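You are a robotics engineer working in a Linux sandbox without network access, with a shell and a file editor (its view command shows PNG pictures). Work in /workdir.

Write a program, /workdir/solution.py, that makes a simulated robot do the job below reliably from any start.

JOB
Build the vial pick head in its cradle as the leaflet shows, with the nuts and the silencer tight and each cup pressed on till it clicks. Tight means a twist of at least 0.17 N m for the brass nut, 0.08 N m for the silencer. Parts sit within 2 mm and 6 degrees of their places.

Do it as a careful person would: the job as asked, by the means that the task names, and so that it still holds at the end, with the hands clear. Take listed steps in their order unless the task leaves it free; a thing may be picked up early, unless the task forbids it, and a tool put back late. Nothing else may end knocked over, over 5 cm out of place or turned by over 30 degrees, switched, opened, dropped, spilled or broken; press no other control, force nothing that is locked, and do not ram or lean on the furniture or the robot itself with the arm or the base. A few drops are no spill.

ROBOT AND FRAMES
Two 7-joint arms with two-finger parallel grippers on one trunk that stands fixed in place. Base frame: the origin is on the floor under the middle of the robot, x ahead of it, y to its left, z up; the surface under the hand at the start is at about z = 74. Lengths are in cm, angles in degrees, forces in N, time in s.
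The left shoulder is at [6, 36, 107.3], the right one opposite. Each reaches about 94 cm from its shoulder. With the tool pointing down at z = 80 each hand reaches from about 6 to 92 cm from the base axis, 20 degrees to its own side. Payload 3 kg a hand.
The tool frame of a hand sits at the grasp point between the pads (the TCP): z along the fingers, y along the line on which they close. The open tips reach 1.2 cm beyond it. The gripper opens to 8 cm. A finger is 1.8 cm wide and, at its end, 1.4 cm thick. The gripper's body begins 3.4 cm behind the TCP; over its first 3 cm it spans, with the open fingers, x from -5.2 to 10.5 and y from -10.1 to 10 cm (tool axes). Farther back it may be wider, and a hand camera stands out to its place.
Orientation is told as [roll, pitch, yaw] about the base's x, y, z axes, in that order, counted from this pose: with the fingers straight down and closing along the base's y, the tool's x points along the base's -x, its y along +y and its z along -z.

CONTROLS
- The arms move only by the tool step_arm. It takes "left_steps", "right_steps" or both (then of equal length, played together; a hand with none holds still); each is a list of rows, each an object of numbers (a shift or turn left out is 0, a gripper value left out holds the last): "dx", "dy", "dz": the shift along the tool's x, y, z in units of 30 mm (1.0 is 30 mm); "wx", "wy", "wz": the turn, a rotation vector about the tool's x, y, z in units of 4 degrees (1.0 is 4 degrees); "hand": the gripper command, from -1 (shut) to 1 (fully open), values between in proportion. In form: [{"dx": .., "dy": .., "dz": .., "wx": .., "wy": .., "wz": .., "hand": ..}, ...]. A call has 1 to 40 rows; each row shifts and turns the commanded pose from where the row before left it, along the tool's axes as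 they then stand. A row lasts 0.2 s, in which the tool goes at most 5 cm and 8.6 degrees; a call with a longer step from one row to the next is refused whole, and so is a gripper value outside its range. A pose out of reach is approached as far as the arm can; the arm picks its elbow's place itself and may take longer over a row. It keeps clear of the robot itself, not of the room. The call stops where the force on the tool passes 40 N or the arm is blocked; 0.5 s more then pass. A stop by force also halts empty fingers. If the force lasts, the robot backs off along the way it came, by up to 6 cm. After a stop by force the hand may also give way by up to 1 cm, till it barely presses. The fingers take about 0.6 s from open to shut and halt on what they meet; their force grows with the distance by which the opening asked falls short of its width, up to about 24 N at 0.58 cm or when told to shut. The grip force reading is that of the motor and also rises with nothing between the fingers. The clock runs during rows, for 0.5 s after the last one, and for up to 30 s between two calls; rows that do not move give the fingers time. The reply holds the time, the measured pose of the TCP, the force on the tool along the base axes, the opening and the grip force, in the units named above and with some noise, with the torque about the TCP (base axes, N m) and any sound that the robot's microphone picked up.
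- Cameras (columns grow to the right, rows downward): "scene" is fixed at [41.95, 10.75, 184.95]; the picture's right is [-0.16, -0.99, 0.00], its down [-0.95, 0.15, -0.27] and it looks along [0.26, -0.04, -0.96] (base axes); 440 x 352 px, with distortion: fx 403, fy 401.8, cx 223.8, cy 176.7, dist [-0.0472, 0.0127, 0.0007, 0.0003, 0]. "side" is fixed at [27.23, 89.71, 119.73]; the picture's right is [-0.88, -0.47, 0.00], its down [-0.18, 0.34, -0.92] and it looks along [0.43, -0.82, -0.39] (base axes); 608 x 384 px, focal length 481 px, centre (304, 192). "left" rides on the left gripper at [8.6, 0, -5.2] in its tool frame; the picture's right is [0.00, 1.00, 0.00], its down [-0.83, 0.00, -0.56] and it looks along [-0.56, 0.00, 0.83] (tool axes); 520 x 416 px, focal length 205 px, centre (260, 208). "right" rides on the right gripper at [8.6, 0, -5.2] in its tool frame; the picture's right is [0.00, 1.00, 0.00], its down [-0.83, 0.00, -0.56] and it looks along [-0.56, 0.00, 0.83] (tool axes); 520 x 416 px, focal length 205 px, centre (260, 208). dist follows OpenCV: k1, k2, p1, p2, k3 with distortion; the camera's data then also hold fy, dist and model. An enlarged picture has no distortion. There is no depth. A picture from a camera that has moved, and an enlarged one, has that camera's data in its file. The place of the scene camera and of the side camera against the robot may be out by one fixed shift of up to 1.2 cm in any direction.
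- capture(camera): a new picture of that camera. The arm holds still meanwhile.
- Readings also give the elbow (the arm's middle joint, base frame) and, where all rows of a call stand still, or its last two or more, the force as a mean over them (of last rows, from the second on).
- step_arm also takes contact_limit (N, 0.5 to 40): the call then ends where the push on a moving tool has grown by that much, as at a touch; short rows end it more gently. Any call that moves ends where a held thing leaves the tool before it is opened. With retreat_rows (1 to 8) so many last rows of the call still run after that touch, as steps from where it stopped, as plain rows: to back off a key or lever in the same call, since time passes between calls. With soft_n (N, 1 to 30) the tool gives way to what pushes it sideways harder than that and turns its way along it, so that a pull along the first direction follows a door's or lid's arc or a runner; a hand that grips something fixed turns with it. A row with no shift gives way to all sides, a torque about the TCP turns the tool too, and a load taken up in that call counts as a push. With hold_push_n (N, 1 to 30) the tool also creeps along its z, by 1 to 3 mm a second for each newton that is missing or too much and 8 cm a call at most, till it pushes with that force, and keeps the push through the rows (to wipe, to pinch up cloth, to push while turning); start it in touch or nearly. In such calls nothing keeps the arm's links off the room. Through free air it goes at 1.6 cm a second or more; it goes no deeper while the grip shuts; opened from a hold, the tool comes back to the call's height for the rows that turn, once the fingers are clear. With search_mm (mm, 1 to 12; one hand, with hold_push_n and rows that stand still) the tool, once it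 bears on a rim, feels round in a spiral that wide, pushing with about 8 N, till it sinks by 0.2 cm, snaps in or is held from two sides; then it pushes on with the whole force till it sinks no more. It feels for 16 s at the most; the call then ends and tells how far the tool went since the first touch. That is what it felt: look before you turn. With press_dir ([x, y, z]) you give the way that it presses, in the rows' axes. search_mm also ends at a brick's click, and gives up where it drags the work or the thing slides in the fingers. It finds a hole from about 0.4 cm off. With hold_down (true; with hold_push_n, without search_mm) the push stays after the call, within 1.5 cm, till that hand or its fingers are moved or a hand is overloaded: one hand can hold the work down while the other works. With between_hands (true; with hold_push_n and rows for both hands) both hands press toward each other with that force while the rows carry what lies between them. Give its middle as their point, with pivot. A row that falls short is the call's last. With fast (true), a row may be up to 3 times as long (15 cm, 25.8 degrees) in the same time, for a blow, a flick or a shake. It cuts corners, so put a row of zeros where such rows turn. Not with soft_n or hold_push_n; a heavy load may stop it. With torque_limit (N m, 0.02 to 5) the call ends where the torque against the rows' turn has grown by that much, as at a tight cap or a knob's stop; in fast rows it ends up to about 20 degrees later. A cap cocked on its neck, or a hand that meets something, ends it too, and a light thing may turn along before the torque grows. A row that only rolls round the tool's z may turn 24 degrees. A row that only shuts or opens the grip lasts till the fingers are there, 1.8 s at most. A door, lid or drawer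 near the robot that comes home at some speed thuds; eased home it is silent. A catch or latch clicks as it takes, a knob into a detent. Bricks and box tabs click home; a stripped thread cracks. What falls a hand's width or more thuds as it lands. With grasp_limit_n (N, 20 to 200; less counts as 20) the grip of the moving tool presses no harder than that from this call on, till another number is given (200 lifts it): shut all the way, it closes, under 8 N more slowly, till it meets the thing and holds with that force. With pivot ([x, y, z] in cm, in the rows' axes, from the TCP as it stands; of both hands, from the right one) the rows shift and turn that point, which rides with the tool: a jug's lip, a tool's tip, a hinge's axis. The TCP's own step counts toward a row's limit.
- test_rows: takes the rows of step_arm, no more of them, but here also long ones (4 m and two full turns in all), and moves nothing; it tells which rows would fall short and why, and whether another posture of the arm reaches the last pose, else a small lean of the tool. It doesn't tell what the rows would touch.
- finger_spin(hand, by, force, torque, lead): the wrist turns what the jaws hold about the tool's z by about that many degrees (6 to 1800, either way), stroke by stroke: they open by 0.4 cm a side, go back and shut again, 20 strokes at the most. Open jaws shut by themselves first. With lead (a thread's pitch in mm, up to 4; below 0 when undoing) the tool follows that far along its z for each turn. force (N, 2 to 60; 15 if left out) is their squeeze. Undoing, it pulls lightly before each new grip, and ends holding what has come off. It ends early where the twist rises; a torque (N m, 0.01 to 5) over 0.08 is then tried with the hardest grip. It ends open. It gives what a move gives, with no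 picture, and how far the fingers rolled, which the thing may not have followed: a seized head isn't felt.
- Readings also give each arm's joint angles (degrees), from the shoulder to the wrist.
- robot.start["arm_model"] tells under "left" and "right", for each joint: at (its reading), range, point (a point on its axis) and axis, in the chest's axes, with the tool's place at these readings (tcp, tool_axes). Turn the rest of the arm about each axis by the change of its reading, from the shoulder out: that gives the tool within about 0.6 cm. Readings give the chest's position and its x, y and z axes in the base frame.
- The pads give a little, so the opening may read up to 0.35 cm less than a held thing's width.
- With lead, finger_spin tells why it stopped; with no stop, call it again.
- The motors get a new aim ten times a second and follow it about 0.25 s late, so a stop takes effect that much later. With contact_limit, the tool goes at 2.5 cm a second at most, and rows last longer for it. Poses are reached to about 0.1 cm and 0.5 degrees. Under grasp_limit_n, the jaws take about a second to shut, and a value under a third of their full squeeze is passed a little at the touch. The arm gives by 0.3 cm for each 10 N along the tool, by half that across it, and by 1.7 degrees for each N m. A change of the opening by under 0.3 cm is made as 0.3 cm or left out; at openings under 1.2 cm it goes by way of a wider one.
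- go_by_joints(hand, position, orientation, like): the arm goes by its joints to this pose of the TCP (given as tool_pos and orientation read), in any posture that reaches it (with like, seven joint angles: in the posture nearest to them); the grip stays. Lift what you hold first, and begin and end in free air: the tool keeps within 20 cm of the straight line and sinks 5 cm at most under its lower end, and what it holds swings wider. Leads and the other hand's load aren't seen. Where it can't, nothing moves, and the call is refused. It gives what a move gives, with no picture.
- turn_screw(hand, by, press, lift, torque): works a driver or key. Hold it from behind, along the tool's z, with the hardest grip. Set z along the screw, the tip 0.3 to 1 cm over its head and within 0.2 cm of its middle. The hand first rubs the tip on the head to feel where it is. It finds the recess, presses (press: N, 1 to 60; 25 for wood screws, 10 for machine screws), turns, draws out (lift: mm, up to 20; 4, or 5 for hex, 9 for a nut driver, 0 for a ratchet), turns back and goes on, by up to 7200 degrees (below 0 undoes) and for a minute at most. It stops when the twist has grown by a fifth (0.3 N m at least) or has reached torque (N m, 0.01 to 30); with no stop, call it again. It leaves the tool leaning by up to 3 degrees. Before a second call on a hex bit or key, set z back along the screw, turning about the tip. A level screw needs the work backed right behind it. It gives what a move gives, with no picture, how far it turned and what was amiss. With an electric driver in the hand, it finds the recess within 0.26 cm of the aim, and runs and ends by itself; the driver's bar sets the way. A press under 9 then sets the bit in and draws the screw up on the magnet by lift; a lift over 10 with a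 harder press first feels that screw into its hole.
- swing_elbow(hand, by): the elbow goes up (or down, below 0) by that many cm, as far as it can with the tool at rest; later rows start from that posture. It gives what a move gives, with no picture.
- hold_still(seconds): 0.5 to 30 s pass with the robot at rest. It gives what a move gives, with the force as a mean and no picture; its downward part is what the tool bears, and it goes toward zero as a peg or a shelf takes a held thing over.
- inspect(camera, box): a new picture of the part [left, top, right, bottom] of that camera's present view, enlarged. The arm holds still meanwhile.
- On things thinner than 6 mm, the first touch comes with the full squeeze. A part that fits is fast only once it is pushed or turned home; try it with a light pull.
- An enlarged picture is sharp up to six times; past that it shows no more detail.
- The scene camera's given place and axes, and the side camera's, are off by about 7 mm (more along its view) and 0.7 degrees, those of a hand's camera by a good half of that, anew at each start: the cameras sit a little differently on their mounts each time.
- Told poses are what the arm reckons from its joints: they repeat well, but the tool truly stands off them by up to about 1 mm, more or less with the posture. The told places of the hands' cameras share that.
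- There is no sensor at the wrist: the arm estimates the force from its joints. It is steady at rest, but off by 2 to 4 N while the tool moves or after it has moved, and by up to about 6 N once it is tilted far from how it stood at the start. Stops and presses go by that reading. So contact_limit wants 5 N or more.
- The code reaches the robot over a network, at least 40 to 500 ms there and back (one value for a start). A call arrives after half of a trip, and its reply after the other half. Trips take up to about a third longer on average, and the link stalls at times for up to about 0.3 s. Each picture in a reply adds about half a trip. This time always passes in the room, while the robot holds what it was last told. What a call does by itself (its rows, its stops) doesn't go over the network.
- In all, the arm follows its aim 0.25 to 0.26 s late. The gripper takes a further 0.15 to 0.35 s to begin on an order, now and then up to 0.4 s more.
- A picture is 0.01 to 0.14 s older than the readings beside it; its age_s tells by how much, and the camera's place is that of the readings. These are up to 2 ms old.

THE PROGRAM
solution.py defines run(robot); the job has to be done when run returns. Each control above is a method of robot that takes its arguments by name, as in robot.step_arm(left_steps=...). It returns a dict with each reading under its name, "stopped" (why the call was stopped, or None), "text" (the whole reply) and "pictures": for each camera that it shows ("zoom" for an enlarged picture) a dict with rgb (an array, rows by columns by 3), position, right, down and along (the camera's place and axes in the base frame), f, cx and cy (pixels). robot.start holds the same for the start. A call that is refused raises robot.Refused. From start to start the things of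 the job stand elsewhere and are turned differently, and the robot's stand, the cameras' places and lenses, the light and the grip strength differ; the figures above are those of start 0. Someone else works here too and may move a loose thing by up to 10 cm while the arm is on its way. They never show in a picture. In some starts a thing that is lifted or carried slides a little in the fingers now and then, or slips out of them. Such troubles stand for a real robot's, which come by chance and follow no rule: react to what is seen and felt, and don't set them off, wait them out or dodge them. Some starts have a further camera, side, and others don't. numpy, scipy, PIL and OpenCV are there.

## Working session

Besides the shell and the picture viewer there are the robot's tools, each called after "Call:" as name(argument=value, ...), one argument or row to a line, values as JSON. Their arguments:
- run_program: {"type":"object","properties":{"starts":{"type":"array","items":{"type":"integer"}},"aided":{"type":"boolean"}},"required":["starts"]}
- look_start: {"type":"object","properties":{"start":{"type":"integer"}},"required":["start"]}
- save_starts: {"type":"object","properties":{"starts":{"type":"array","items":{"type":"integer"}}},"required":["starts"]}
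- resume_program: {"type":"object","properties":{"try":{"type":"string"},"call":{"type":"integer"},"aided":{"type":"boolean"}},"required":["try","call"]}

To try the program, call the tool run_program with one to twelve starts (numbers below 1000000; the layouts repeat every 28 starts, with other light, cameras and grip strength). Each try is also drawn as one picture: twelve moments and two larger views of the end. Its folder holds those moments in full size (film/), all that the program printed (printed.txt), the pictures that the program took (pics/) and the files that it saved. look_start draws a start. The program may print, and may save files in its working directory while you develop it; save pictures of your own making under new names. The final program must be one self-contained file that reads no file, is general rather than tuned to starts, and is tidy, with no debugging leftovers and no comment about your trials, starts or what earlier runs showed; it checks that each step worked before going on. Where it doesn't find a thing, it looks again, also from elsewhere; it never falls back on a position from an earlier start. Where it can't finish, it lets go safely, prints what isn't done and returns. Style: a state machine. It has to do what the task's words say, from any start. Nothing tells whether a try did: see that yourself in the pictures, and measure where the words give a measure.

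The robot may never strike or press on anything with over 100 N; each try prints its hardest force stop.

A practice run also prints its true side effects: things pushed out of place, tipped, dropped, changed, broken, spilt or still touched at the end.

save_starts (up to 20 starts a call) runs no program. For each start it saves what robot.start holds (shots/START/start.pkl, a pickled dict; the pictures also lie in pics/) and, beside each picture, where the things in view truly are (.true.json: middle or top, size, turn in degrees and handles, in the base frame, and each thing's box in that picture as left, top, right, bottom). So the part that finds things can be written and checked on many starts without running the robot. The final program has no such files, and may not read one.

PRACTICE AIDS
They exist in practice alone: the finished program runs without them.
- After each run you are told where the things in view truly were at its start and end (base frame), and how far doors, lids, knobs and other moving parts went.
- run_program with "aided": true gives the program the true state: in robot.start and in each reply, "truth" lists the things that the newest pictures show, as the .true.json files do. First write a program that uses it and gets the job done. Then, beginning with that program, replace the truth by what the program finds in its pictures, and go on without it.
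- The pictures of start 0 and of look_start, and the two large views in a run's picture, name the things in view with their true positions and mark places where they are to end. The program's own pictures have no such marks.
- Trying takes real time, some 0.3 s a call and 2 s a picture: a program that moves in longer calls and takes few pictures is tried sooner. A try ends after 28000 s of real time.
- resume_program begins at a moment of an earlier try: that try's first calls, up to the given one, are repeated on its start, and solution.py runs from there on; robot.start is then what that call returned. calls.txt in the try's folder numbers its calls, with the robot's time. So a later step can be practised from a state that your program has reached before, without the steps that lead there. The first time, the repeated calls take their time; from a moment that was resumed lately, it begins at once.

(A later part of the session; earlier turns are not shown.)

```bash
cd /workdir/dev; cat src/50_cell.py
```

```text
# ---------------------------------------------------------------- handling

@dataclass(frozen=True)
class Place:
    """Where a part belongs: its station on the manifold, and its foot's height as it enters and when it is home."""
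    shape: Shape
    station: float
    mouth: float
    home: float

    def part(self, manifold):
        foot = manifold.point(self.station, up=self.home)
        if self.shape is PLATE:
            return Plate(foot + PLATE_SIZE[2] * UP, manifold.along)
        return Part(self.shape, foot, UP, max(0.0, -self.home))


@dataclass
class Grasp:
    """A pose of a hand at a part, and how awkward it is."""
    cost: float
    hand: Hand
    part: object
    pos: np.ndarray
    axes: np.ndarray

    @property
    def span(self):
        return self.part.span(self.axes[:, 1])


def grasp_point(part, axes):
    """Where the tool holds a part, high enough to keep the fingertips off what the part rests on."""
    if part.upright:
        point = part.point(part.shape.grip_height)
    elif part.tilt > 160:
        point = part.middle - 0.75 * at_height(axes[:, 2], 0)
    elif abs(part.axis @ axes[:, 1]) > 0.7:
        point = part.middle
    else:
        point = part.point(max(part.shape.grip_height, 1.6))
    return at_height(point, max(point[2], part.ground[2] + tip_depth(axes) + 0.12))


class Cell:
    """What is known of the bench, and the moves of the two hands over it."""

    def __init__(self, robot):
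        readings = dict(robot.start)
        self.left, self.right = Hand(robot, 'left', readings), Hand(robot, 'right', readings)
        self.bench = BENCH_GUESS
        self.leaflet = np.empty((0, 3))
        self.rack = None
        self.loose, self.filled, self.doubtful = [], [], []
        self.aim, self.failed_aims = ('', UP, TOOL_DOWN), []

    def other(self, hand):
        return self.right if hand is self.left else self.left

    def fitter_of(self, shape):
        return self.right if shape is SILENCER else self.left

    def supports(self):
        """The rack and the cradle's base, on which a part may land as on the bench, each as (top, size)."""
        manifold = self.left.manifold
        base = Bar(manifold.point(CRADLE_MIDDLE, up=CRADLE_TOP), manifold.along)
        return [(bar, size) for bar, size in ((self.rack, RACK_SIZE), (base, CRADLE_SIZE)) if bar]

    def assembly(self):
        """Points on the manifold and on what has been fitted to it."""
        manifold = self.left.manifold
        return np.vstack([manifold_skin(manifold), *(place.part(manifold).skin() for place in self.filled)])

    def obstacles(self, without=None):
        """Points on everything that stands on the bench but the leaflet."""
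        return np.vstack([self.assembly(), *(bar.skin(size) for bar, size in self.supports()),
                          *(part.skin() for part in self.loose if part is not without)])

    def lose_track(self, part, message):
        """Forgets a part and notes that its place needs another look."""
        self.loose.remove(part)
        self.doubtful.append(part.foot)
        raise Trouble(message)

    # ---- getting about

    def park(self, hand):
        hand.retire(self.bench + 20)

    def travel(self, hand, pos, axes, width=None):
        """Takes a hand to a pose, over whatever stands on the way, once the other one is out of it."""
        self.park(self.other(hand))
        if hand.wound_up and not hand.held:
            self.park(hand)
        self.aim, over = (hand.name, pos, axes), self.bench + 16
        if self.left.manifold is not None:
            points = self.obstacles()
            gaps = gaps_to_path(points, hand.pos, pos)
            hang, span = hand.load_size(axes)
            body = max(body_depth(hand.axes), body_depth(axes))
            over = 1.5 + max(points[gaps < span + 2, 2].max(initial=self.bench + 1) + hang,
                             points[gaps < 16, 2].max(initial=self.bench) + body)
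        hand.travel(pos, axes, over, width)

    def mishaps(self, hand, pos, axes):
        """How often a step has lately failed with the hand in about this pose."""
        return sum(name == hand.name and level_gap(pos, there) < 4.5 and np.trace(axes.T @ then) > 2.85
                   for name, there, then in self.failed_aims)

    def overlook(self, hand, place, height=24.0):
        """A wide picture with that place of the bench in its middle, below the fingers."""
        axes = tool_axes(0.0, (0, -12, 0))
        pos = hand.within_reach(at_height(place, self.bench + height) - (0.55 * height - 2, 0, 0), axes)
        self.travel(hand, pos, axes, 8.0)
        return hand.look()

    # ---- finding loose parts

    def ground_at(self, view, pixel):
        """The place on which a part rests whose middle is seen at this pixel."""
        for bar, size in self.supports():
            if bar.covers(place := view.on_level(pixel, bar.top[2] + 1.0), size):
                return place - UP
        return view.on_level(pixel, self.bench + 1.0) - UP

    def take_stock(self, hand, view, centre, radius):
        """Brings the list of nuts, spacers and cups around a place up to date with a wide picture."""
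        screens = np.vstack([self.leaflet, self.assembly()])
        patches = [(tint, self.ground_at(view, pixel)) for tint, pixel in coloured_patches(view, self.bench + 1.0)]
        patches = [(tint, ground) for tint, ground in patches
                   if level_gap(ground, centre) < radius and not view.screened(ground + UP, screens)]
        for part in [part for part in self.loose if part.shape.tint]:
            others = [(tint, ground) for tint, ground in patches
                      if tint != part.shape.tint or level_gap(ground, part.middle) > 0.8]
            if len(others) == len(patches) and level_gap(part.foot, centre) < radius - 1 and view.sees(part.middle):
                self.loose.remove(part)
            patches = others
        for tint, ground in patches:
            shapes = [shape for shape in (NUT, SPACER, CUP) if shape.tint == tint]
            self.note(*recognise(hand.look(around([ground + UP], 2.2)), shapes, ground, 0.9), GOOD_FIT)

    def seek(self, hand, view, shapes, centre):
        """Looks for a stem or the silencer outside the rack's holes, wherever the picture shows something unknown."""
        screens = np.vstack([self.leaflet, self.assembly(), *(part.skin() for part in self.loose)])
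        spots = Plan(view, self.bench + 1.0, centre - 22, centre + 22, 0.12).busy_spots()
        grounds = [self.ground_at(view, view.project(spot)) for spot in spots
                   if spot[0] > BENCH_EDGE and not view.screened(spot, screens)]
        fits = [recognise(hand.look(around([ground + UP], 4.2)), shapes, ground, 2.2) for ground in grounds[:8]]
        for part, share in sorted(fits, key=lambda fit: -fit[1])[:3]:
            print('seek', part.shape.name, part.middle, round(part.tilt), round(share, 2))
            if share > WEAK_FIT + 0.1:
                self.travel(hand, hand.within_reach(part.ground + (6, 0, 13)), TOOL_DOWN, 8.0)
                if self.note(*recognise(hand.look_at(part, 2.0), [part.shape], part.ground, 1.2), 0.72):
                    break

    def note(self, part, share, least):
        """Lists a part if it fits well enough and is not known yet; tells whether it did."""
        print('note', part.shape.name, part.middle, round(part.tilt), round(heading(part.axis)), round(share, 2))
        new = share > least and all(level_gap(part.ground, known.ground) > 1.0 for known in self.loose)
        if new:
            self.loose.append(part)
        return new

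    def read_rack(self, hand, rack):
        """Lists the stems and the silencer that stand in the rack."""
        self.rack, self.loose = rack, [part for part in self.loose if not part.sunk]
        for half in (RACK_STATIONS[:3], RACK_STATIONS[3:]):
            view = hand.look(around([rack.point(s, up=up) for s in half for up in (0, 4)], 1.8))
            for station in half:
                fits = [fit_resting(Part(shape, rack.point(station, up=-shape.spigot), UP, shape.spigot), view, 0.5)
                        for shape in (STEM, SILENCER)]
                self.loose += [part for part, share in fits if share > GOOD_FIT][:1]

    # ---- picking up

    def in_the_way(self, part, z):
        """Points on everything but this part that reach above height z."""
        points = np.vstack([self.obstacles(part), self.leaflet])
        return points[points[:, 2] > z]

    def best_grasp(self, hand, part, options, on_top=False):
        """Of poses given as (cost, place, axes), the one that is cheapest with its reach and its room, or None."""
        rated = [Grasp(cost + 2 * max(0.0, 1.2 - spare) + 1.5 * self.mishaps(hand, pos, axes), hand, part, pos, axes)
                 for cost, pos, axes in options
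                 if (spare := hand.spare_reach(pos, axes)) > 0.15 and hand.spare_turn(yaw_and_lean(axes)[0], pos) > 6]
        floor, best = part.ground[2], None
        obstacles = self.in_the_way(part, part.skin()[:, 2].max() - 0.1 if on_top else floor + 0.15)
        for grasp in sorted(rated, key=lambda grasp: grasp.cost):
            if best and grasp.cost >= best.cost:
                break
            room = hand.room(grasp.pos, grasp.axes, 0.0 if on_top else grasp.span + LEEWAY, obstacles, floor)
            grasp.cost += 8 * max(0.0, 1.0 - room)
            if room > 0.25 and (best is None or grasp.cost < best.cost):
                best = grasp
        return best

    def plan_grasp(self, hand, part, may_lean=True):
        """The grasp of a part with the most room and the least lean, or None."""
        if not part.upright:
            return self.plan_righting(hand, part) if may_lean else None
        if part.sunk:
            liked = hand.unwrap(heading(self.rack.along) + 40, part.foot)
        else:
            liked = heading(hand.manifold.along) + 30 if hand is self.left else heading(part.foot - hand.shoulder)
        options = []
        for yaw in range(0, 360, 10):
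            for pitch in range(-30, STEEPEST_PITCH, 5) if may_lean else (0,):
                for roll in (0, -7, 7, -14, 14) if pitch > 30 else (0,):
                    axes = pitched_axes(yaw, pitch, roll)
                    cost = abs(hand.unwrap(yaw, part.foot) - liked) / 150 + abs(pitch) / 25 + abs(roll) / 4
                    options.append((cost, grasp_point(part, axes), axes))
        return self.best_grasp(hand, part, options)

    def plan_righting(self, hand, part):
        """The grasp of a fallen part from which the hand can turn it the most toward upright, or None."""
        options = []
        for yaw in range(0, 360, 15) if part.tilt > 160 else heading(part.axis) + np.arange(0, 360, 90):
            for pitch in range(STEEPEST_PITCH, -31, -4):
                axes = pitched_axes(yaw, pitch)
                pos = grasp_point(part, axes)
                _, tilt, rock = release_pitch(part.seen_from(axes, pos))
                options.append((tilt / 10 + rock / 15 + abs(pitch) / 50 + abs(part.axis @ axes[:, 1]), pos, axes))
        return self.best_grasp(hand, part, options)

    def pick(self, grasp):
        """Measures a part from close by and takes it."""
        hand, part, name, back = grasp.hand, grasp.part, grasp.part.shape.name, -grasp.axes[:, 2]
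        self.travel(hand, grasp.pos + HOVER * back, grasp.axes, grasp.span + LEEWAY)
        hand.settle()
        seen, share = fit_resting(part, hand.look_at(part, 1.0), 0.8)
        print('pick', name, round(seen.tilt), round(share, 2))
        if share < GOOD_FIT:
            self.lose_track(part, f'a {name} is not where it was seen')
        part.foot, part.axis = seen.foot, seen.axis
        point = grasp_point(part, hand.axes)
        if hand.feel(point + (HOVER - 1) * back, point, force=9):
            self.lose_track(part, f'the {hand.name} hand met something on its way down to a {name}')
        self.take_hold(grasp)
        held = replace(part, sunk=0.0).seen_from(hand.axes, hand.pos)
        axis = unit(held.axis * ((0, 1, 0) if abs(held.axis[1]) > 0.7 else (1, 0, 1)))
        hand.held = Part(part.shape, held.middle * (1, 0, 1) - axis * part.shape.height / 2, axis)
        hand.lift(part.sunk + 0.8)

    def take_hold(self, grasp):
        """Shuts the fingers on a part, gently if it is soft."""
        hand, part = grasp.hand, grasp.part
        hand.span, hand.taken_at = grasp.span, (hand.pos, hand.axes)
        hand.grip(0.0, gently=part.shape.soft)
        if not hand.holds(part.shape):
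            self.lose_track(part, f'the {hand.name} hand missed a {part.shape.name}')
        self.loose.remove(part)

    def check_hold(self, hand, view):
        """Measures how the part lies in the fingers; tells whether it was seen."""
        if hand.held.shape.soft:
            hand.held.pinch = (0.0, max(0.0, 1 - (hand.width + 0.04) / hand.span), 0.0)
        seen, share = fit_part(hand.carried, [view], hand.axes * (0.04, 0.03, 0.1))
        if share < SURE_FIT:
            slid = fit_part(hand.carried, [view], hand.axes * (0.1, 0.03, 0.4), 4.0, 0.8, hand.axes[:, 0])
            seen, share = slid if slid[1] > share + 0.1 else (seen, share)
        print('hold', hand.axes.T @ (seen.foot - hand.carried.foot), round(seen.tilt, 1), round(share, 2))
        if share > GOOD_FIT:
            hand.held = seen.seen_from(hand.axes, hand.pos)
        return share > GOOD_FIT

    # ---- putting down

    def release_pose(self, hand, spot, yaw):
        """The pose of the tool in which the held part comes to rest on a spot, upright if the hand can turn so far."""
        axes = pitched_axes(yaw, release_pitch(hand.held)[0])
        offset = hand.held.moved(axes, np.zeros(3)).ground
        return spot - at_height(offset, min(offset[2], -tip_depth(axes))), axes

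    def is_free(self, hand, spot, pos, axes, obstacles):
        return (gaps_to_path(obstacles, spot, spot).min() > (2.0 if hand.held.shape.height < 3 else 3.0)
                and hand.room(pos, axes, hand.span + LEEWAY, obstacles, -np.inf) > 0.7)

    def free_drops(self, hand, clearance):
        """Free spots of the bench for the held part, each with a yaw of the tool; roomy and near ones first."""
        obstacles, manifold = self.obstacles(), hand.manifold
        front = np.sign(np.cross(UP, manifold.along) @ (hand.shoulder - manifold.top))
        spots = [at_height(manifold.point(station, front * across), self.bench)
                 for station in np.arange(-20, 40, 1.5) for across in np.arange(9, 20, 1.5)]
        options = [(level_gap(spot, manifold.point(4, front * 13)) + 5 * max(0.0, clearance - gap), spot)
                   for spot in spots if (gap := gaps_to_path(obstacles, spot, spot).min()) > 3.1]
        for _, spot in sorted(options, key=lambda option: option[0]):
            for yaw in yaw_and_lean(hand.axes)[0] + np.array(sorted(range(-160, 181, 20), key=abs)):
                pos, axes = self.release_pose(hand, spot, yaw)
                if (hand.spare_reach(pos, axes) > 2.5 and hand.spare_turn(yaw, pos) > 6
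                        and not self.mishaps(hand, pos, axes) and self.is_free(hand, spot, pos, axes, obstacles)):
                    yield spot, yaw

    def plan_drop(self, hand):
        """A free spot and a yaw, if possible such that the held part can then be fitted or turned further up."""
        shape, tilt = hand.held.shape, release_pitch(hand.held)[1]
        drops = self.free_drops(hand, 8.0 if tilt else 3.8)
        if tilt == 0:
            drops = (drop for drop in drops if self.fitter_of(shape).spare_reach(drop[0] + UP) > 2.5)
        drops = list(islice(drops, 100 if tilt else 1))
        if not drops:
            raise Trouble('there is no free spot on the bench')
        for spot, yaw in drops if tilt else ():
            lying = heading(self.release_pose(hand, spot, yaw)[1] @ hand.held.axis)
            part = resting(shape, spot, tilted(min(shape.fallen, key=lambda t: abs(t - tilt)), lying))
            grasps = (self.plan_righting(taker, part) for taker in (self.left, self.right))
            if any(grasp and grasp.cost < tilt / 10 - 1 for grasp in grasps):
                return spot, yaw
        return drops[0]

    def put_down(self, hand):
        """Sets the held part on the bench, as near to upright as the hand can turn it."""
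        if hand.held.shape is PLATE:
            return self.put_back(hand)
        spot, yaw = self.plan_drop(hand)
        self.travel(hand, *self.release_pose(hand, spot + 2.6 * UP, yaw))
        self.take_stock(hand, hand.look(), spot, 6.5)
        if not self.is_free(hand, spot, *self.release_pose(hand, spot, yaw), self.obstacles()):
            raise Trouble('the spot for putting down is taken')
        self.check_hold(hand, hand.look_at(hand.carried, 0.8))
        self.set_down(hand, *self.release_pose(hand, spot, yaw))
        if release_pitch(hand.held)[1] == 0:
            self.loose.append(resting(hand.held.shape, at_height(hand.carried.foot, self.bench)))
        else:
            self.doubtful.append(spot)
        hand.let_go()

    def put_back(self, hand):
        """Sets the held part down where it was taken."""
        pos, axes = hand.taken_at
        self.travel(hand, hand.within_reach(pos + 2.6 * UP, axes, 0.0), axes)
        self.set_down(hand, pos, axes)
        self.doubtful.append(pos)
        hand.let_go()

    def set_down(self, hand, pos, axes):
        hand.go((pos + 0.7 * UP, axes))
        hand.feel(pos - 0.4 * UP, force=6, pace=0.3)
        if hand.pos[2] > pos[2] + 0.5:
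            raise Trouble(f'the {hand.held.shape.name} did not come down on the bench')

    # ---- dragging what cannot be taken where it is

    def nudge(self, part):
        """Rolls or draws a part a short way, away from everything else and from the bench's edge."""
        obstacles, skin = self.in_the_way(part, part.ground[2] + 0.15), part.skin()
        obstacles = obstacles[obstacles[:, 2] < self.bench + 6]

        def gap(shift):
            ends = part.foot + shift, part.point(part.shape.height) + shift
            return min(gaps_to_path(obstacles, *ends).min(), (part.middle + shift)[0] - BENCH_EDGE)

        angles = range(0, 360, 15) if abs(part.axis[2]) > 0.9 else heading(part.axis) + np.array([90, -90])
        way = max(map(bearing, angles), key=lambda way: gap(way) + gap(2.5 * way))
        top = skin[skin[:, 2] > skin[:, 2].max() - 0.05].mean(0)
        self.drag(part, [top - back * way for back in (0.7, 0.2, -0.3)], 4.0 * way)

    def plan_touch(self, hand, part, tops, shift):
        """The pose in which the shut fingers best press on one of these points and then make this shift, or None."""
        obstacles, options = self.in_the_way(part, tops[0][2] - 0.1), []
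        for top, yaw, pitch in product(tops, range(0, 360, 15), range(-45, 46, 5)):
            axes = pitched_axes(yaw, pitch)
            pos = top - axes @ (-0.8 * np.clip(pitch / 10, -1, 1), 0, 1.1)
            if min(hand.spare_reach(pos + way, axes) for way in (-0.4 * UP, shift)) > 0.5 and all(
                    hand.room(pos + share * shift, axes, 0.0, obstacles, self.bench) > 0.6 for share in (0.5, 1)):
                cost = level_gap(top, tops[0]) / 4 + abs(pitch) / 30 + abs(hand.unwrap(yaw, pos)) / 250
                options.append((cost + 0.5 * abs(axes[:, 1] @ np.cross(UP, unit(shift))), pos, axes))
        return self.best_grasp(hand, part, options, on_top=True)

    def drag(self, part, tops, shift):
        """Draws a part along with the tips of the shut fingers pressed on one of these points of its top."""
        touch = self.plan_touch(self.left, part, tops, shift) or self.plan_touch(self.right, part, tops, shift)
        if touch is None:
            self.lose_track(part, f'the {part.shape.name} cannot be reached')
        hand = touch.hand
        self.travel(hand, touch.pos + 2.0 * UP, touch.axes, 0.0)
        if not hand.feel(touch.pos - 0.8 * UP, force=7, pace=0.3) or hand.pos[2] > touch.pos[2] + 0.6:
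            self.lose_track(part, f'the fingers did not come down on the {part.shape.name}')
        start = hand.pos - 0.2 * UP
        hand.play(hand.rows([(start, hand.axes), (start + shift, hand.axes)], 0.6))
        self.loose.remove(part)
        self.doubtful.append(part.foot + shift)
        hand.go((hand.pos + 3 * UP, hand.axes))

    # ---- the keeper plate

    def plan_plate_grasp(self, plate, shift=0.0):
        """The upright grasp of the plate by its middle, or None."""
        hand, pos = self.left, plate.top + shift + 0.35 * UP
        options = [(1.0 - way * plate.along @ hand.manifold.along, pos, tool_axes(heading(way * plate.along)))
                   for way in (1, -1)]
        return self.best_grasp(hand, plate, options) if hand.spare_reach(pos) > 0.8 else None

    def plan_plate_shift(self, plate):
        """The shortest free way over the bench to where the plate can be taken."""
        obstacles = self.in_the_way(plate, 0.0)
        obstacles = obstacles[obstacles[:, 2] < self.bench + 2]

        def gap(shift):
            ends = (plate.point(station) + shift for station in (-9, 9))
            return gaps_to_path(obstacles, *ends).min() - 2.2

        least, inward = min(1.0, gap(0) - 0.05), heading(self.left.shoulder - plate.top)
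        for length in np.arange(2.0, 25.0):
            for angle in sorted(range(-80, 81, 10), key=abs):
                shift = length * bearing(inward + angle)
                if (self.left.spare_reach(plate.top + shift) > 2.0 and gap(shift) > 1.2
                        and all(gap(share * shift) > least for share in np.linspace(0.1, 0.9, 9))
                        and self.plan_plate_grasp(plate, shift)):
                    return shift
        raise Trouble('there is no free way to draw the plate nearer')

    def pick_plate(self, grasp):
        hand, plate = grasp.hand, grasp.part
        self.travel(hand, hand.within_reach(grasp.pos + HOVER * UP, grasp.axes, 0.3), grasp.axes, grasp.span + LEEWAY)
        hand.settle()
        seen, share = fit_plate(plate, hand.look(plate.skin(PLATE_SIZE * (0.7, 1.4, 1))), (1, 1, 0.05), (3.0, 0.05))
        if share < 0.5:
            self.lose_track(plate, 'the keeper plate is not where it was seen')
        plate.top, plate.along = seen.top, seen.along * np.sign(-seen.along @ grasp.axes[:, 0])
        pos, axes = at_height(plate.top, grasp.pos[2]), tool_axes(heading(plate.along))
        hand.go((pos + 2.5 * UP, axes))
        if hand.feel(pos, force=9):
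            self.lose_track(plate, 'the left hand met something on its way down to the keeper plate')
        self.take_hold(grasp)
        along = hand.axes.T @ -at_height(hand.axes[:, 0], 0)
        hand.held = Plate(plate.seen_from(hand.axes, hand.pos).top * (1, 0, 1), along)
        hand.lift(1.0)
```

```bash
cd /workdir/dev; cat src/60_job.py
```

```text
# ---------------------------------------------------------------- the job

class State(Enum):
    CALIBRATE = auto()
    SURVEY = auto()
    GATHER = auto()
    RELAY = auto()
    FETCH = auto()
    INSERT = auto()
    FASTEN = auto()
    CONFIRM = auto()
    RECOVER = auto()
    FINISH = auto()
    DONE = auto()


# The places in the order of the leaflet.
PLACES = [*(Place(STEM, station, 0.0, -1.4) for station in STEM_HOLES),
          Place(PLATE, 0.0, STEM_TOP, PLATE_TOP - PLATE_SIZE[2]),
          *(Place(NUT, station, STUD_TOP, PLATE_TOP) for station in STUDS),
          Place(SILENCER, PORT, 0.0, -0.75),
          *(Place(SPACER, station, STEM_TOP, PLATE_TOP) for station in STEM_HOLES),
          *(Place(CUP, station, STEM_TOP, BARB_FOOT) for station in STEM_HOLES)]
THREADS = {NUT: (1.0, 0.25), SILENCER: (0.907, 0.13)}  # pitch in mm, twist to tighten to
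LOOKOUTS = ((-3, -27), (-1, 24), (-12, 0), (8, -18), (-10, -38), (8, 10), (-10, 34), (8, 30))  # from the manifold
MOST_TROUBLES, MOST_STEPS = 12, 120  # without a further part being fitted


class Job(Cell):
    """The states of the job. Each does a piece of it, checks it and returns the next state."""

    def __init__(self, robot):
        super().__init__(robot)
        self.seated = None  # the part that has been left at the present place, till it is confirmed
        self.tightened = False
        self.troubles = self.steps = 0
        self.remarks = []

    @property
    def open_places(self):
        return [place for place in PLACES if place not in self.filled]

    @property
    def place(self):
        return self.open_places[0]

    @property
    def fitter(self):
        return self.fitter_of(self.place.shape)

    @property
    def holder(self):
        return next((hand for hand in (self.left, self.right) if hand.held), None)

    def missing(self):
        """The shapes of which fewer are known than are still to be fitted."""
        return set(Counter(place.shape for place in self.open_places) - Counter(part.shape for part in self.loose))

    def step(self, state):
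        """Runs a state and returns the next one."""
        self.steps += 1
        if self.troubles > MOST_TROUBLES or self.steps > MOST_STEPS:
            state = State.FINISH
        try:
            return getattr(self, state.name.lower())()
        except Trouble as trouble:
            print(f'{state.name.lower()}: {trouble}')
            self.troubles += 1
            self.failed_aims.append(self.aim)
            return State.RECOVER

    # ---- getting ready

    def calibrate(self):
        left, right = self.left, self.right
        if left.manifold is None:
            for x, y in ((66, 12), (70, 25), (66, -2), (58, 12), (66, 40), (60, -15)):
                self.travel(left, np.array([x, y, BENCH_GUESS + 23]), tool_axes(0))
                rough = spot_manifold(left)
                if rough:
                    break
            else:
                raise Trouble('the manifold was not found')
            calibrate_camera(left, rough)
            self.bench = left.manifold.top[2] - MANIFOLD_HEIGHT
            self.survey_from(left.manifold.point(-24))
        self.travel(right, right.within_reach(left.manifold.point(PORT, up=20)), tool_axes(25))
        calibrate_camera(right, left.manifold)
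        return State.SURVEY

    def survey_from(self, place):
        hand = self.right if place[1] < 0 else self.left
        view = self.overlook(hand, place)
        if not len(self.leaflet):
            self.leaflet = spot_leaflet(view, self.bench, self.left.manifold.top)
        if PLATE in self.missing() and (plate := spot_plate(view, self.bench + PLATE_SIZE[2])):
            self.loose.append(plate)
        if self.missing() & {STEM, SILENCER} and (rack := spot_rack(view, self.bench)):
            self.read_rack(hand, rack)
        self.take_stock(hand, view, place, 35)
        if self.rack and (shapes := self.missing() & {STEM, SILENCER}):
            self.seek(hand, view, shapes, place)

    def search(self):
        """Looks where something has changed, and then from more and more places till every part is found."""
        while self.doubtful:
            self.survey_from(self.doubtful.pop())
        for x, y in LOOKOUTS:
            if self.missing():
                self.survey_from(self.left.manifold.top + (x, y, 0))

    def survey(self):
        self.search()
        if all(part.shape is not self.place.shape for part in self.loose):
            raise Trouble(f'no {self.place.shape.name} was found')
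        return State.GATHER

    def gather(self):
        """Takes with the right hand a part that the left one does not reach, the nearest first."""
        far = [part for part in self.loose if part.shape.tint and self.left.spare_reach(part.middle) < 1.0]
        for part in sorted(far, key=lambda part: level_gap(part.foot, self.right.shoulder)):
            if grasp := self.plan_grasp(self.right, part):
                self.pick(grasp)
                return State.RELAY
        return State.FETCH

    def relay(self):
        self.put_down(self.holder)
        return State.SURVEY

    # ---- the leaflet's steps

    def fetch(self):
        """Takes the next part with the hand that is to fit it, or else so that it can be put where that hand can."""
        shape = self.place.shape
        parts = sorted((part for part in self.loose if part.shape is shape),
                       key=lambda part: level_gap(part.foot, self.left.manifold.top))
        if not parts:
            return State.SURVEY
        if shape is PLATE:
            return self.fetch_plate(parts[0])
        for part in parts:
            if grasp := self.plan_grasp(self.fitter, part, may_lean=False):
                self.pick(grasp)
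                return State.INSERT
        grasps = [grasp for hand in (self.left, self.right) for part in parts if (grasp := self.plan_grasp(hand, part))]
        if grasps:
            self.pick(min(grasps, key=lambda grasp: grasp.cost))
            return State.RELAY
        self.nudge(parts[0])
        return State.SURVEY

    def fetch_plate(self, plate):
        if grasp := self.plan_plate_grasp(plate):
            self.pick_plate(grasp)
            return State.INSERT
        self.drag(plate, [plate.point(station) for station in (0, -2.5, 2.5, -5, 5, -7, 7)], self.plan_plate_shift(plate))
        return State.SURVEY

    def work_axes(self, hand):
        """The tool's axes at the manifold: the fingers close across it."""
        return tool_axes(heading(hand.manifold.along * hand.side))

    def upright_pose(self, hand, foot, axes):
        """The pose of the tool, next to these axes, in which the held part stands upright on that point."""
        lean = swing(axes @ hand.held.axis, UP)
        if np.linalg.norm(lean) > 1.0:
            axes = turn(lean) @ axes
        return foot - axes @ hand.held.foot, axes

    def offer(self, hand, place):
        """Brings the held part right over its place."""
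        mouth = hand.manifold.point(place.station, up=place.mouth)
        self.travel(hand, *self.upright_pose(hand, mouth + 1.5 * UP, self.work_axes(hand)))
        hand.settle()
        view = hand.look(around(np.vstack([hand.carried.skin(), mouth - UP * (place.shape is NUT)]), 0.9))
        if not self.check_hold(hand, view):
            raise Trouble(f'the {place.shape.name} is not seen in the {hand.name} hand')
        if place.shape is NUT:
            stud, share = fit_part(Part(STUD, mouth - STUD.height * UP, UP), [view], (0.2, 0.2, 0.02), reach=0.25)
            seen = stud.point(STUD.height) if share > GOOD_FIT else None
        else:
            seen = fit_hole(view, mouth, STEM.bore[0] if place.mouth else HOLE_RADIUS)
        print('mouth', None if seen is None else seen - mouth)
        mouth = mouth if seen is None else seen
        hand.align(*self.upright_pose(hand, mouth + 0.3 * UP, hand.axes), hand.held.foot)

    def offer_plate(self, hand, place):
        manifold, axes = hand.manifold, self.work_axes(hand)
        top = manifold.point(0, up=place.mouth + PLATE_SIZE[2])
        self.travel(hand, top + UP - axes @ hand.held.top, axes)
        hand.settle()
        view = hand.look(hand.carried.skin(PLATE_SIZE * (0.7, 1.2, 1)))
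        seen, share = fit_plate(hand.carried, view, (0.3, 0.3, 0.25), (1.0, 3.0))
        print('plate', hand.axes.T @ (seen.top - hand.carried.top), seen.along, round(share, 2))
        if share < 0.5:
            raise Trouble('the keeper plate is not seen in the left hand')
        hand.held = seen.seen_from(hand.axes, hand.pos)
        axes = turn(swing(seen.along, manifold.along)) @ hand.axes
        hand.align(top + 0.2 * UP - axes @ hand.held.top, axes, hand.held.top)

    def short_of_home(self, hand, place):
        return hand.carried.foot[2] - hand.manifold.top[2] - place.home

    def lower(self, hand, place, force):
        """Lowers the held part toward its home till it meets that force; returns by how much it is short."""
        hand.feel(hand.pos - (self.short_of_home(hand, place) + 0.1 + 0.03 * force) * UP, force=force, pace=0.3)
        print('short', round(self.short_of_home(hand, place), 2))
        return self.short_of_home(hand, place)

    def insert(self):
        """Sets the held part into its hole or over its pin, as far as it goes without force."""
        hand, place = self.fitter, self.place
        (self.offer_plate if place.shape is PLATE else self.offer)(hand, place)
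        loose_fit = place.shape in (STEM, PLATE, SPACER)
        allowed = 0.3 if loose_fit else place.mouth - place.home - 0.15
        hand.sounds = ''
        if self.lower(hand, place, 8 if loose_fit else 6) > allowed:
            hand.feel_for_hole()
            if self.lower(hand, place, 6) > allowed:
                raise Trouble(f'the {place.shape.name} does not go in')
        self.seated = replace(hand.carried, pinch=np.zeros(3)) if place.shape.soft else hand.carried
        if place.shape not in THREADS:
            hand.let_go()
        return State.CONFIRM if loose_fit else State.FASTEN

    def fasten(self):
        """Screws the part that sits at the place tight, or presses it home."""
        hand, place = self.fitter, self.place
        if place.shape in THREADS:
            self.screw(hand, place)
            return State.CONFIRM
        for _ in range(3):
            self.press_top(hand, place)
            if place.shape is not CUP or 'snap' in hand.sounds or 'click' in hand.sounds:
                return State.CONFIRM
        self.remarks.append(f'the cup at {place.station:+} cm was not heard to click')
        return State.CONFIRM

    def screw(self, hand, place):
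        shape, (lead, twist) = place.shape, THREADS[place.shape]
        height = place.part(hand.manifold).point(shape.grip_height)[2] + 0.1
        if not hand.held:
            pos = self.seated.point(shape.grip_height)
            self.travel(hand, pos + 3 * UP, self.work_axes(hand), shape.grip_width + LEEWAY)
            if hand.feel(pos):
                raise Trouble(f'the {hand.name} hand met something on its way down to the {shape.name}')
        hand.held, hand.span = None, shape.grip_width
        for _ in range(5):
            reply = hand.call('finger_spin', hand=hand.name, by=1800, force=15, torque=twist, lead=lead)
            print('spin', reply['fingers rolled'], reply['stopped'], hand.pos, hand.sounds)
            if reply['stopped']:
                break
            hand.align(at_height(self.seated.foot, height), tool_axes(yaw_and_lean(hand.axes)[0]), slack=0.15)
        self.tightened = 'twist' in (reply['stopped'] or '')
        if self.tightened:
            hand.wring(20)
        hand.let_go()
        if not self.tightened:
            raise Trouble(f'the {shape.name} did not come tight')

    def press_top(self, hand, place):
        """Presses on the part's top with the shut fingers."""
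        home = place.part(hand.manifold)
        top = home.top if place.shape is PLATE else at_height(self.seated.foot, home.point(place.shape.height)[2])
        if level_gap(hand.pos, top) > 0.5:
            self.travel(hand, top + 4 * UP, self.work_axes(hand))
        hand.grip(0.0)
        hand.go((at_height(top, max(top[2], self.seated.skin()[:, 2].max()) + 1.6), self.work_axes(hand)))
        hand.feel(top, force=32, pace=0.3)
        print('pressed', hand.pos - top, hand.readings[hand.name + '_force'], hand.sounds)
        hand.go((hand.pos + 2.5 * UP, hand.axes), width=4.0)

    def measure(self, hand, place):
        """The part at a place as a picture shows it, and how well it fits."""
        home = place.part(hand.manifold)
        if place.shape is PLATE:
            view = hand.look(home.skin(PLATE_SIZE * (0.7, 1.2, 1)))
            seen, share = fit_plate(home, view, (0.1, 0.1, 0.3), (0.5, 1.0), 0.0)
            share += 0.15  # the stems hide some of its edges
        else:
            view = hand.look_at(home, 0.8)
            seen, share = fit_part(home, [view], (0.04, 0.04, 0.15))
            if share < 0.85:
                high = fit_part(home, [view], (0.04, 0.04, 0.6), 2.0, 0.9, hand.axes[:, 0])
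                seen, share = high if high[1] > share + 0.1 else (seen, share)
        print('confirm', place.shape.name, place.station, seen.foot - home.foot, round(share, 2))
        return seen, share

    def confirm(self):
        """Checks in a picture that the part is home. A poor picture counts only if the part is nowhere else."""
        hand, place = self.fitter, self.place
        home, (seen, share) = place.part(hand.manifold), self.measure(hand, place)
        for twist in (0, 60):
            if share < GOOD_FIT:
                axes = turn(UP * twist * hand.side) @ self.work_axes(hand)
                above = at_height(home.foot, hand.manifold.top[2] + 8)
                self.travel(hand, hand.within_reach(above, axes, 0.5), axes, 5.0)
                hand.settle()
                seen, share = max((seen, share), self.measure(hand, place), key=lambda fit: fit[1])
        if share < GOOD_FIT:
            self.doubtful.append(home.foot)
            self.search()
            if share < WEAK_FIT or place.shape not in self.missing():
                self.seated, self.tightened = None, False
                raise Trouble(f'the {place.shape.name} is not at its place')
        self.seated = seen
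        if seen.foot[2] - home.foot[2] > 0.2 or (place.shape in THREADS and not self.tightened):
            self.troubles += 2
            return State.FASTEN
        self.filled.append(place)
        self.seated, self.tightened, self.troubles, self.steps, self.failed_aims = None, False, 0, 0, []
        return State.FETCH if self.open_places else State.FINISH

    # ---- when something has gone wrong, and at the end

    def back_off(self, hand):
        """Leaves a part that sits at its place, notes whether the hand has lost its part, and lifts the hand clear."""
        if hand.held and self.seated:
            hand.let_go()
        if hand.held:
            hand.settle()
        if hand.held and not hand.holds(hand.held.shape):
            hand.held = None
            self.doubtful.append(hand.pos)
        if hand.pos[2] < self.bench + 12:
            if not hand.held:
                hand.grip(min(hand.width + LEEWAY, 8.0))
            hand.go((hand.within_reach(hand.pos + 3 * UP, hand.axes, 0.0), hand.axes), pace=1.0)

    def recover(self):
        """Gets the hands clear and goes on from what they hold; a hold that fails twice is taken anew."""
        for hand in (self.left, self.right):
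            self.back_off(hand)
        if self.right.manifold is None:
            return State.CALIBRATE
        if self.seated:
            return State.CONFIRM
        hand = self.holder
        if hand is None:
            return State.SURVEY
        fits = hand is self.fitter and hand.held.shape is self.place.shape
        upright = hand.held.shape is PLATE or hand.held.axis[2] < -0.95
        return State.INSERT if fits and upright and self.troubles % 2 else State.RELAY

    def finish(self):
        """Sets down what is still held, takes the hands clear and tells what is not done."""
        for hand in sorted((self.left, self.right), key=lambda hand: hand.pos[2]):
            for action in (self.back_off, self.put_down, self.put_back, self.park):
                try:
                    if hand.held or action in (self.back_off, self.park):
                        action(hand)
                except Trouble as trouble:
                    self.remarks.append(str(trouble))
        for name, count in Counter(place.shape.name for place in self.open_places).items():
            print(f'not done: {count} x {name}')
        for remark in self.remarks:
            print(f'note: {remark}')
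        print(f'{len(self.filled)} of {len(PLACES)} parts are fitted.')
        return State.DONE


def run(robot):
    job, state = Job(robot), State.CALIBRATE
    while state is not State.DONE:
        state = job.step(state)
```

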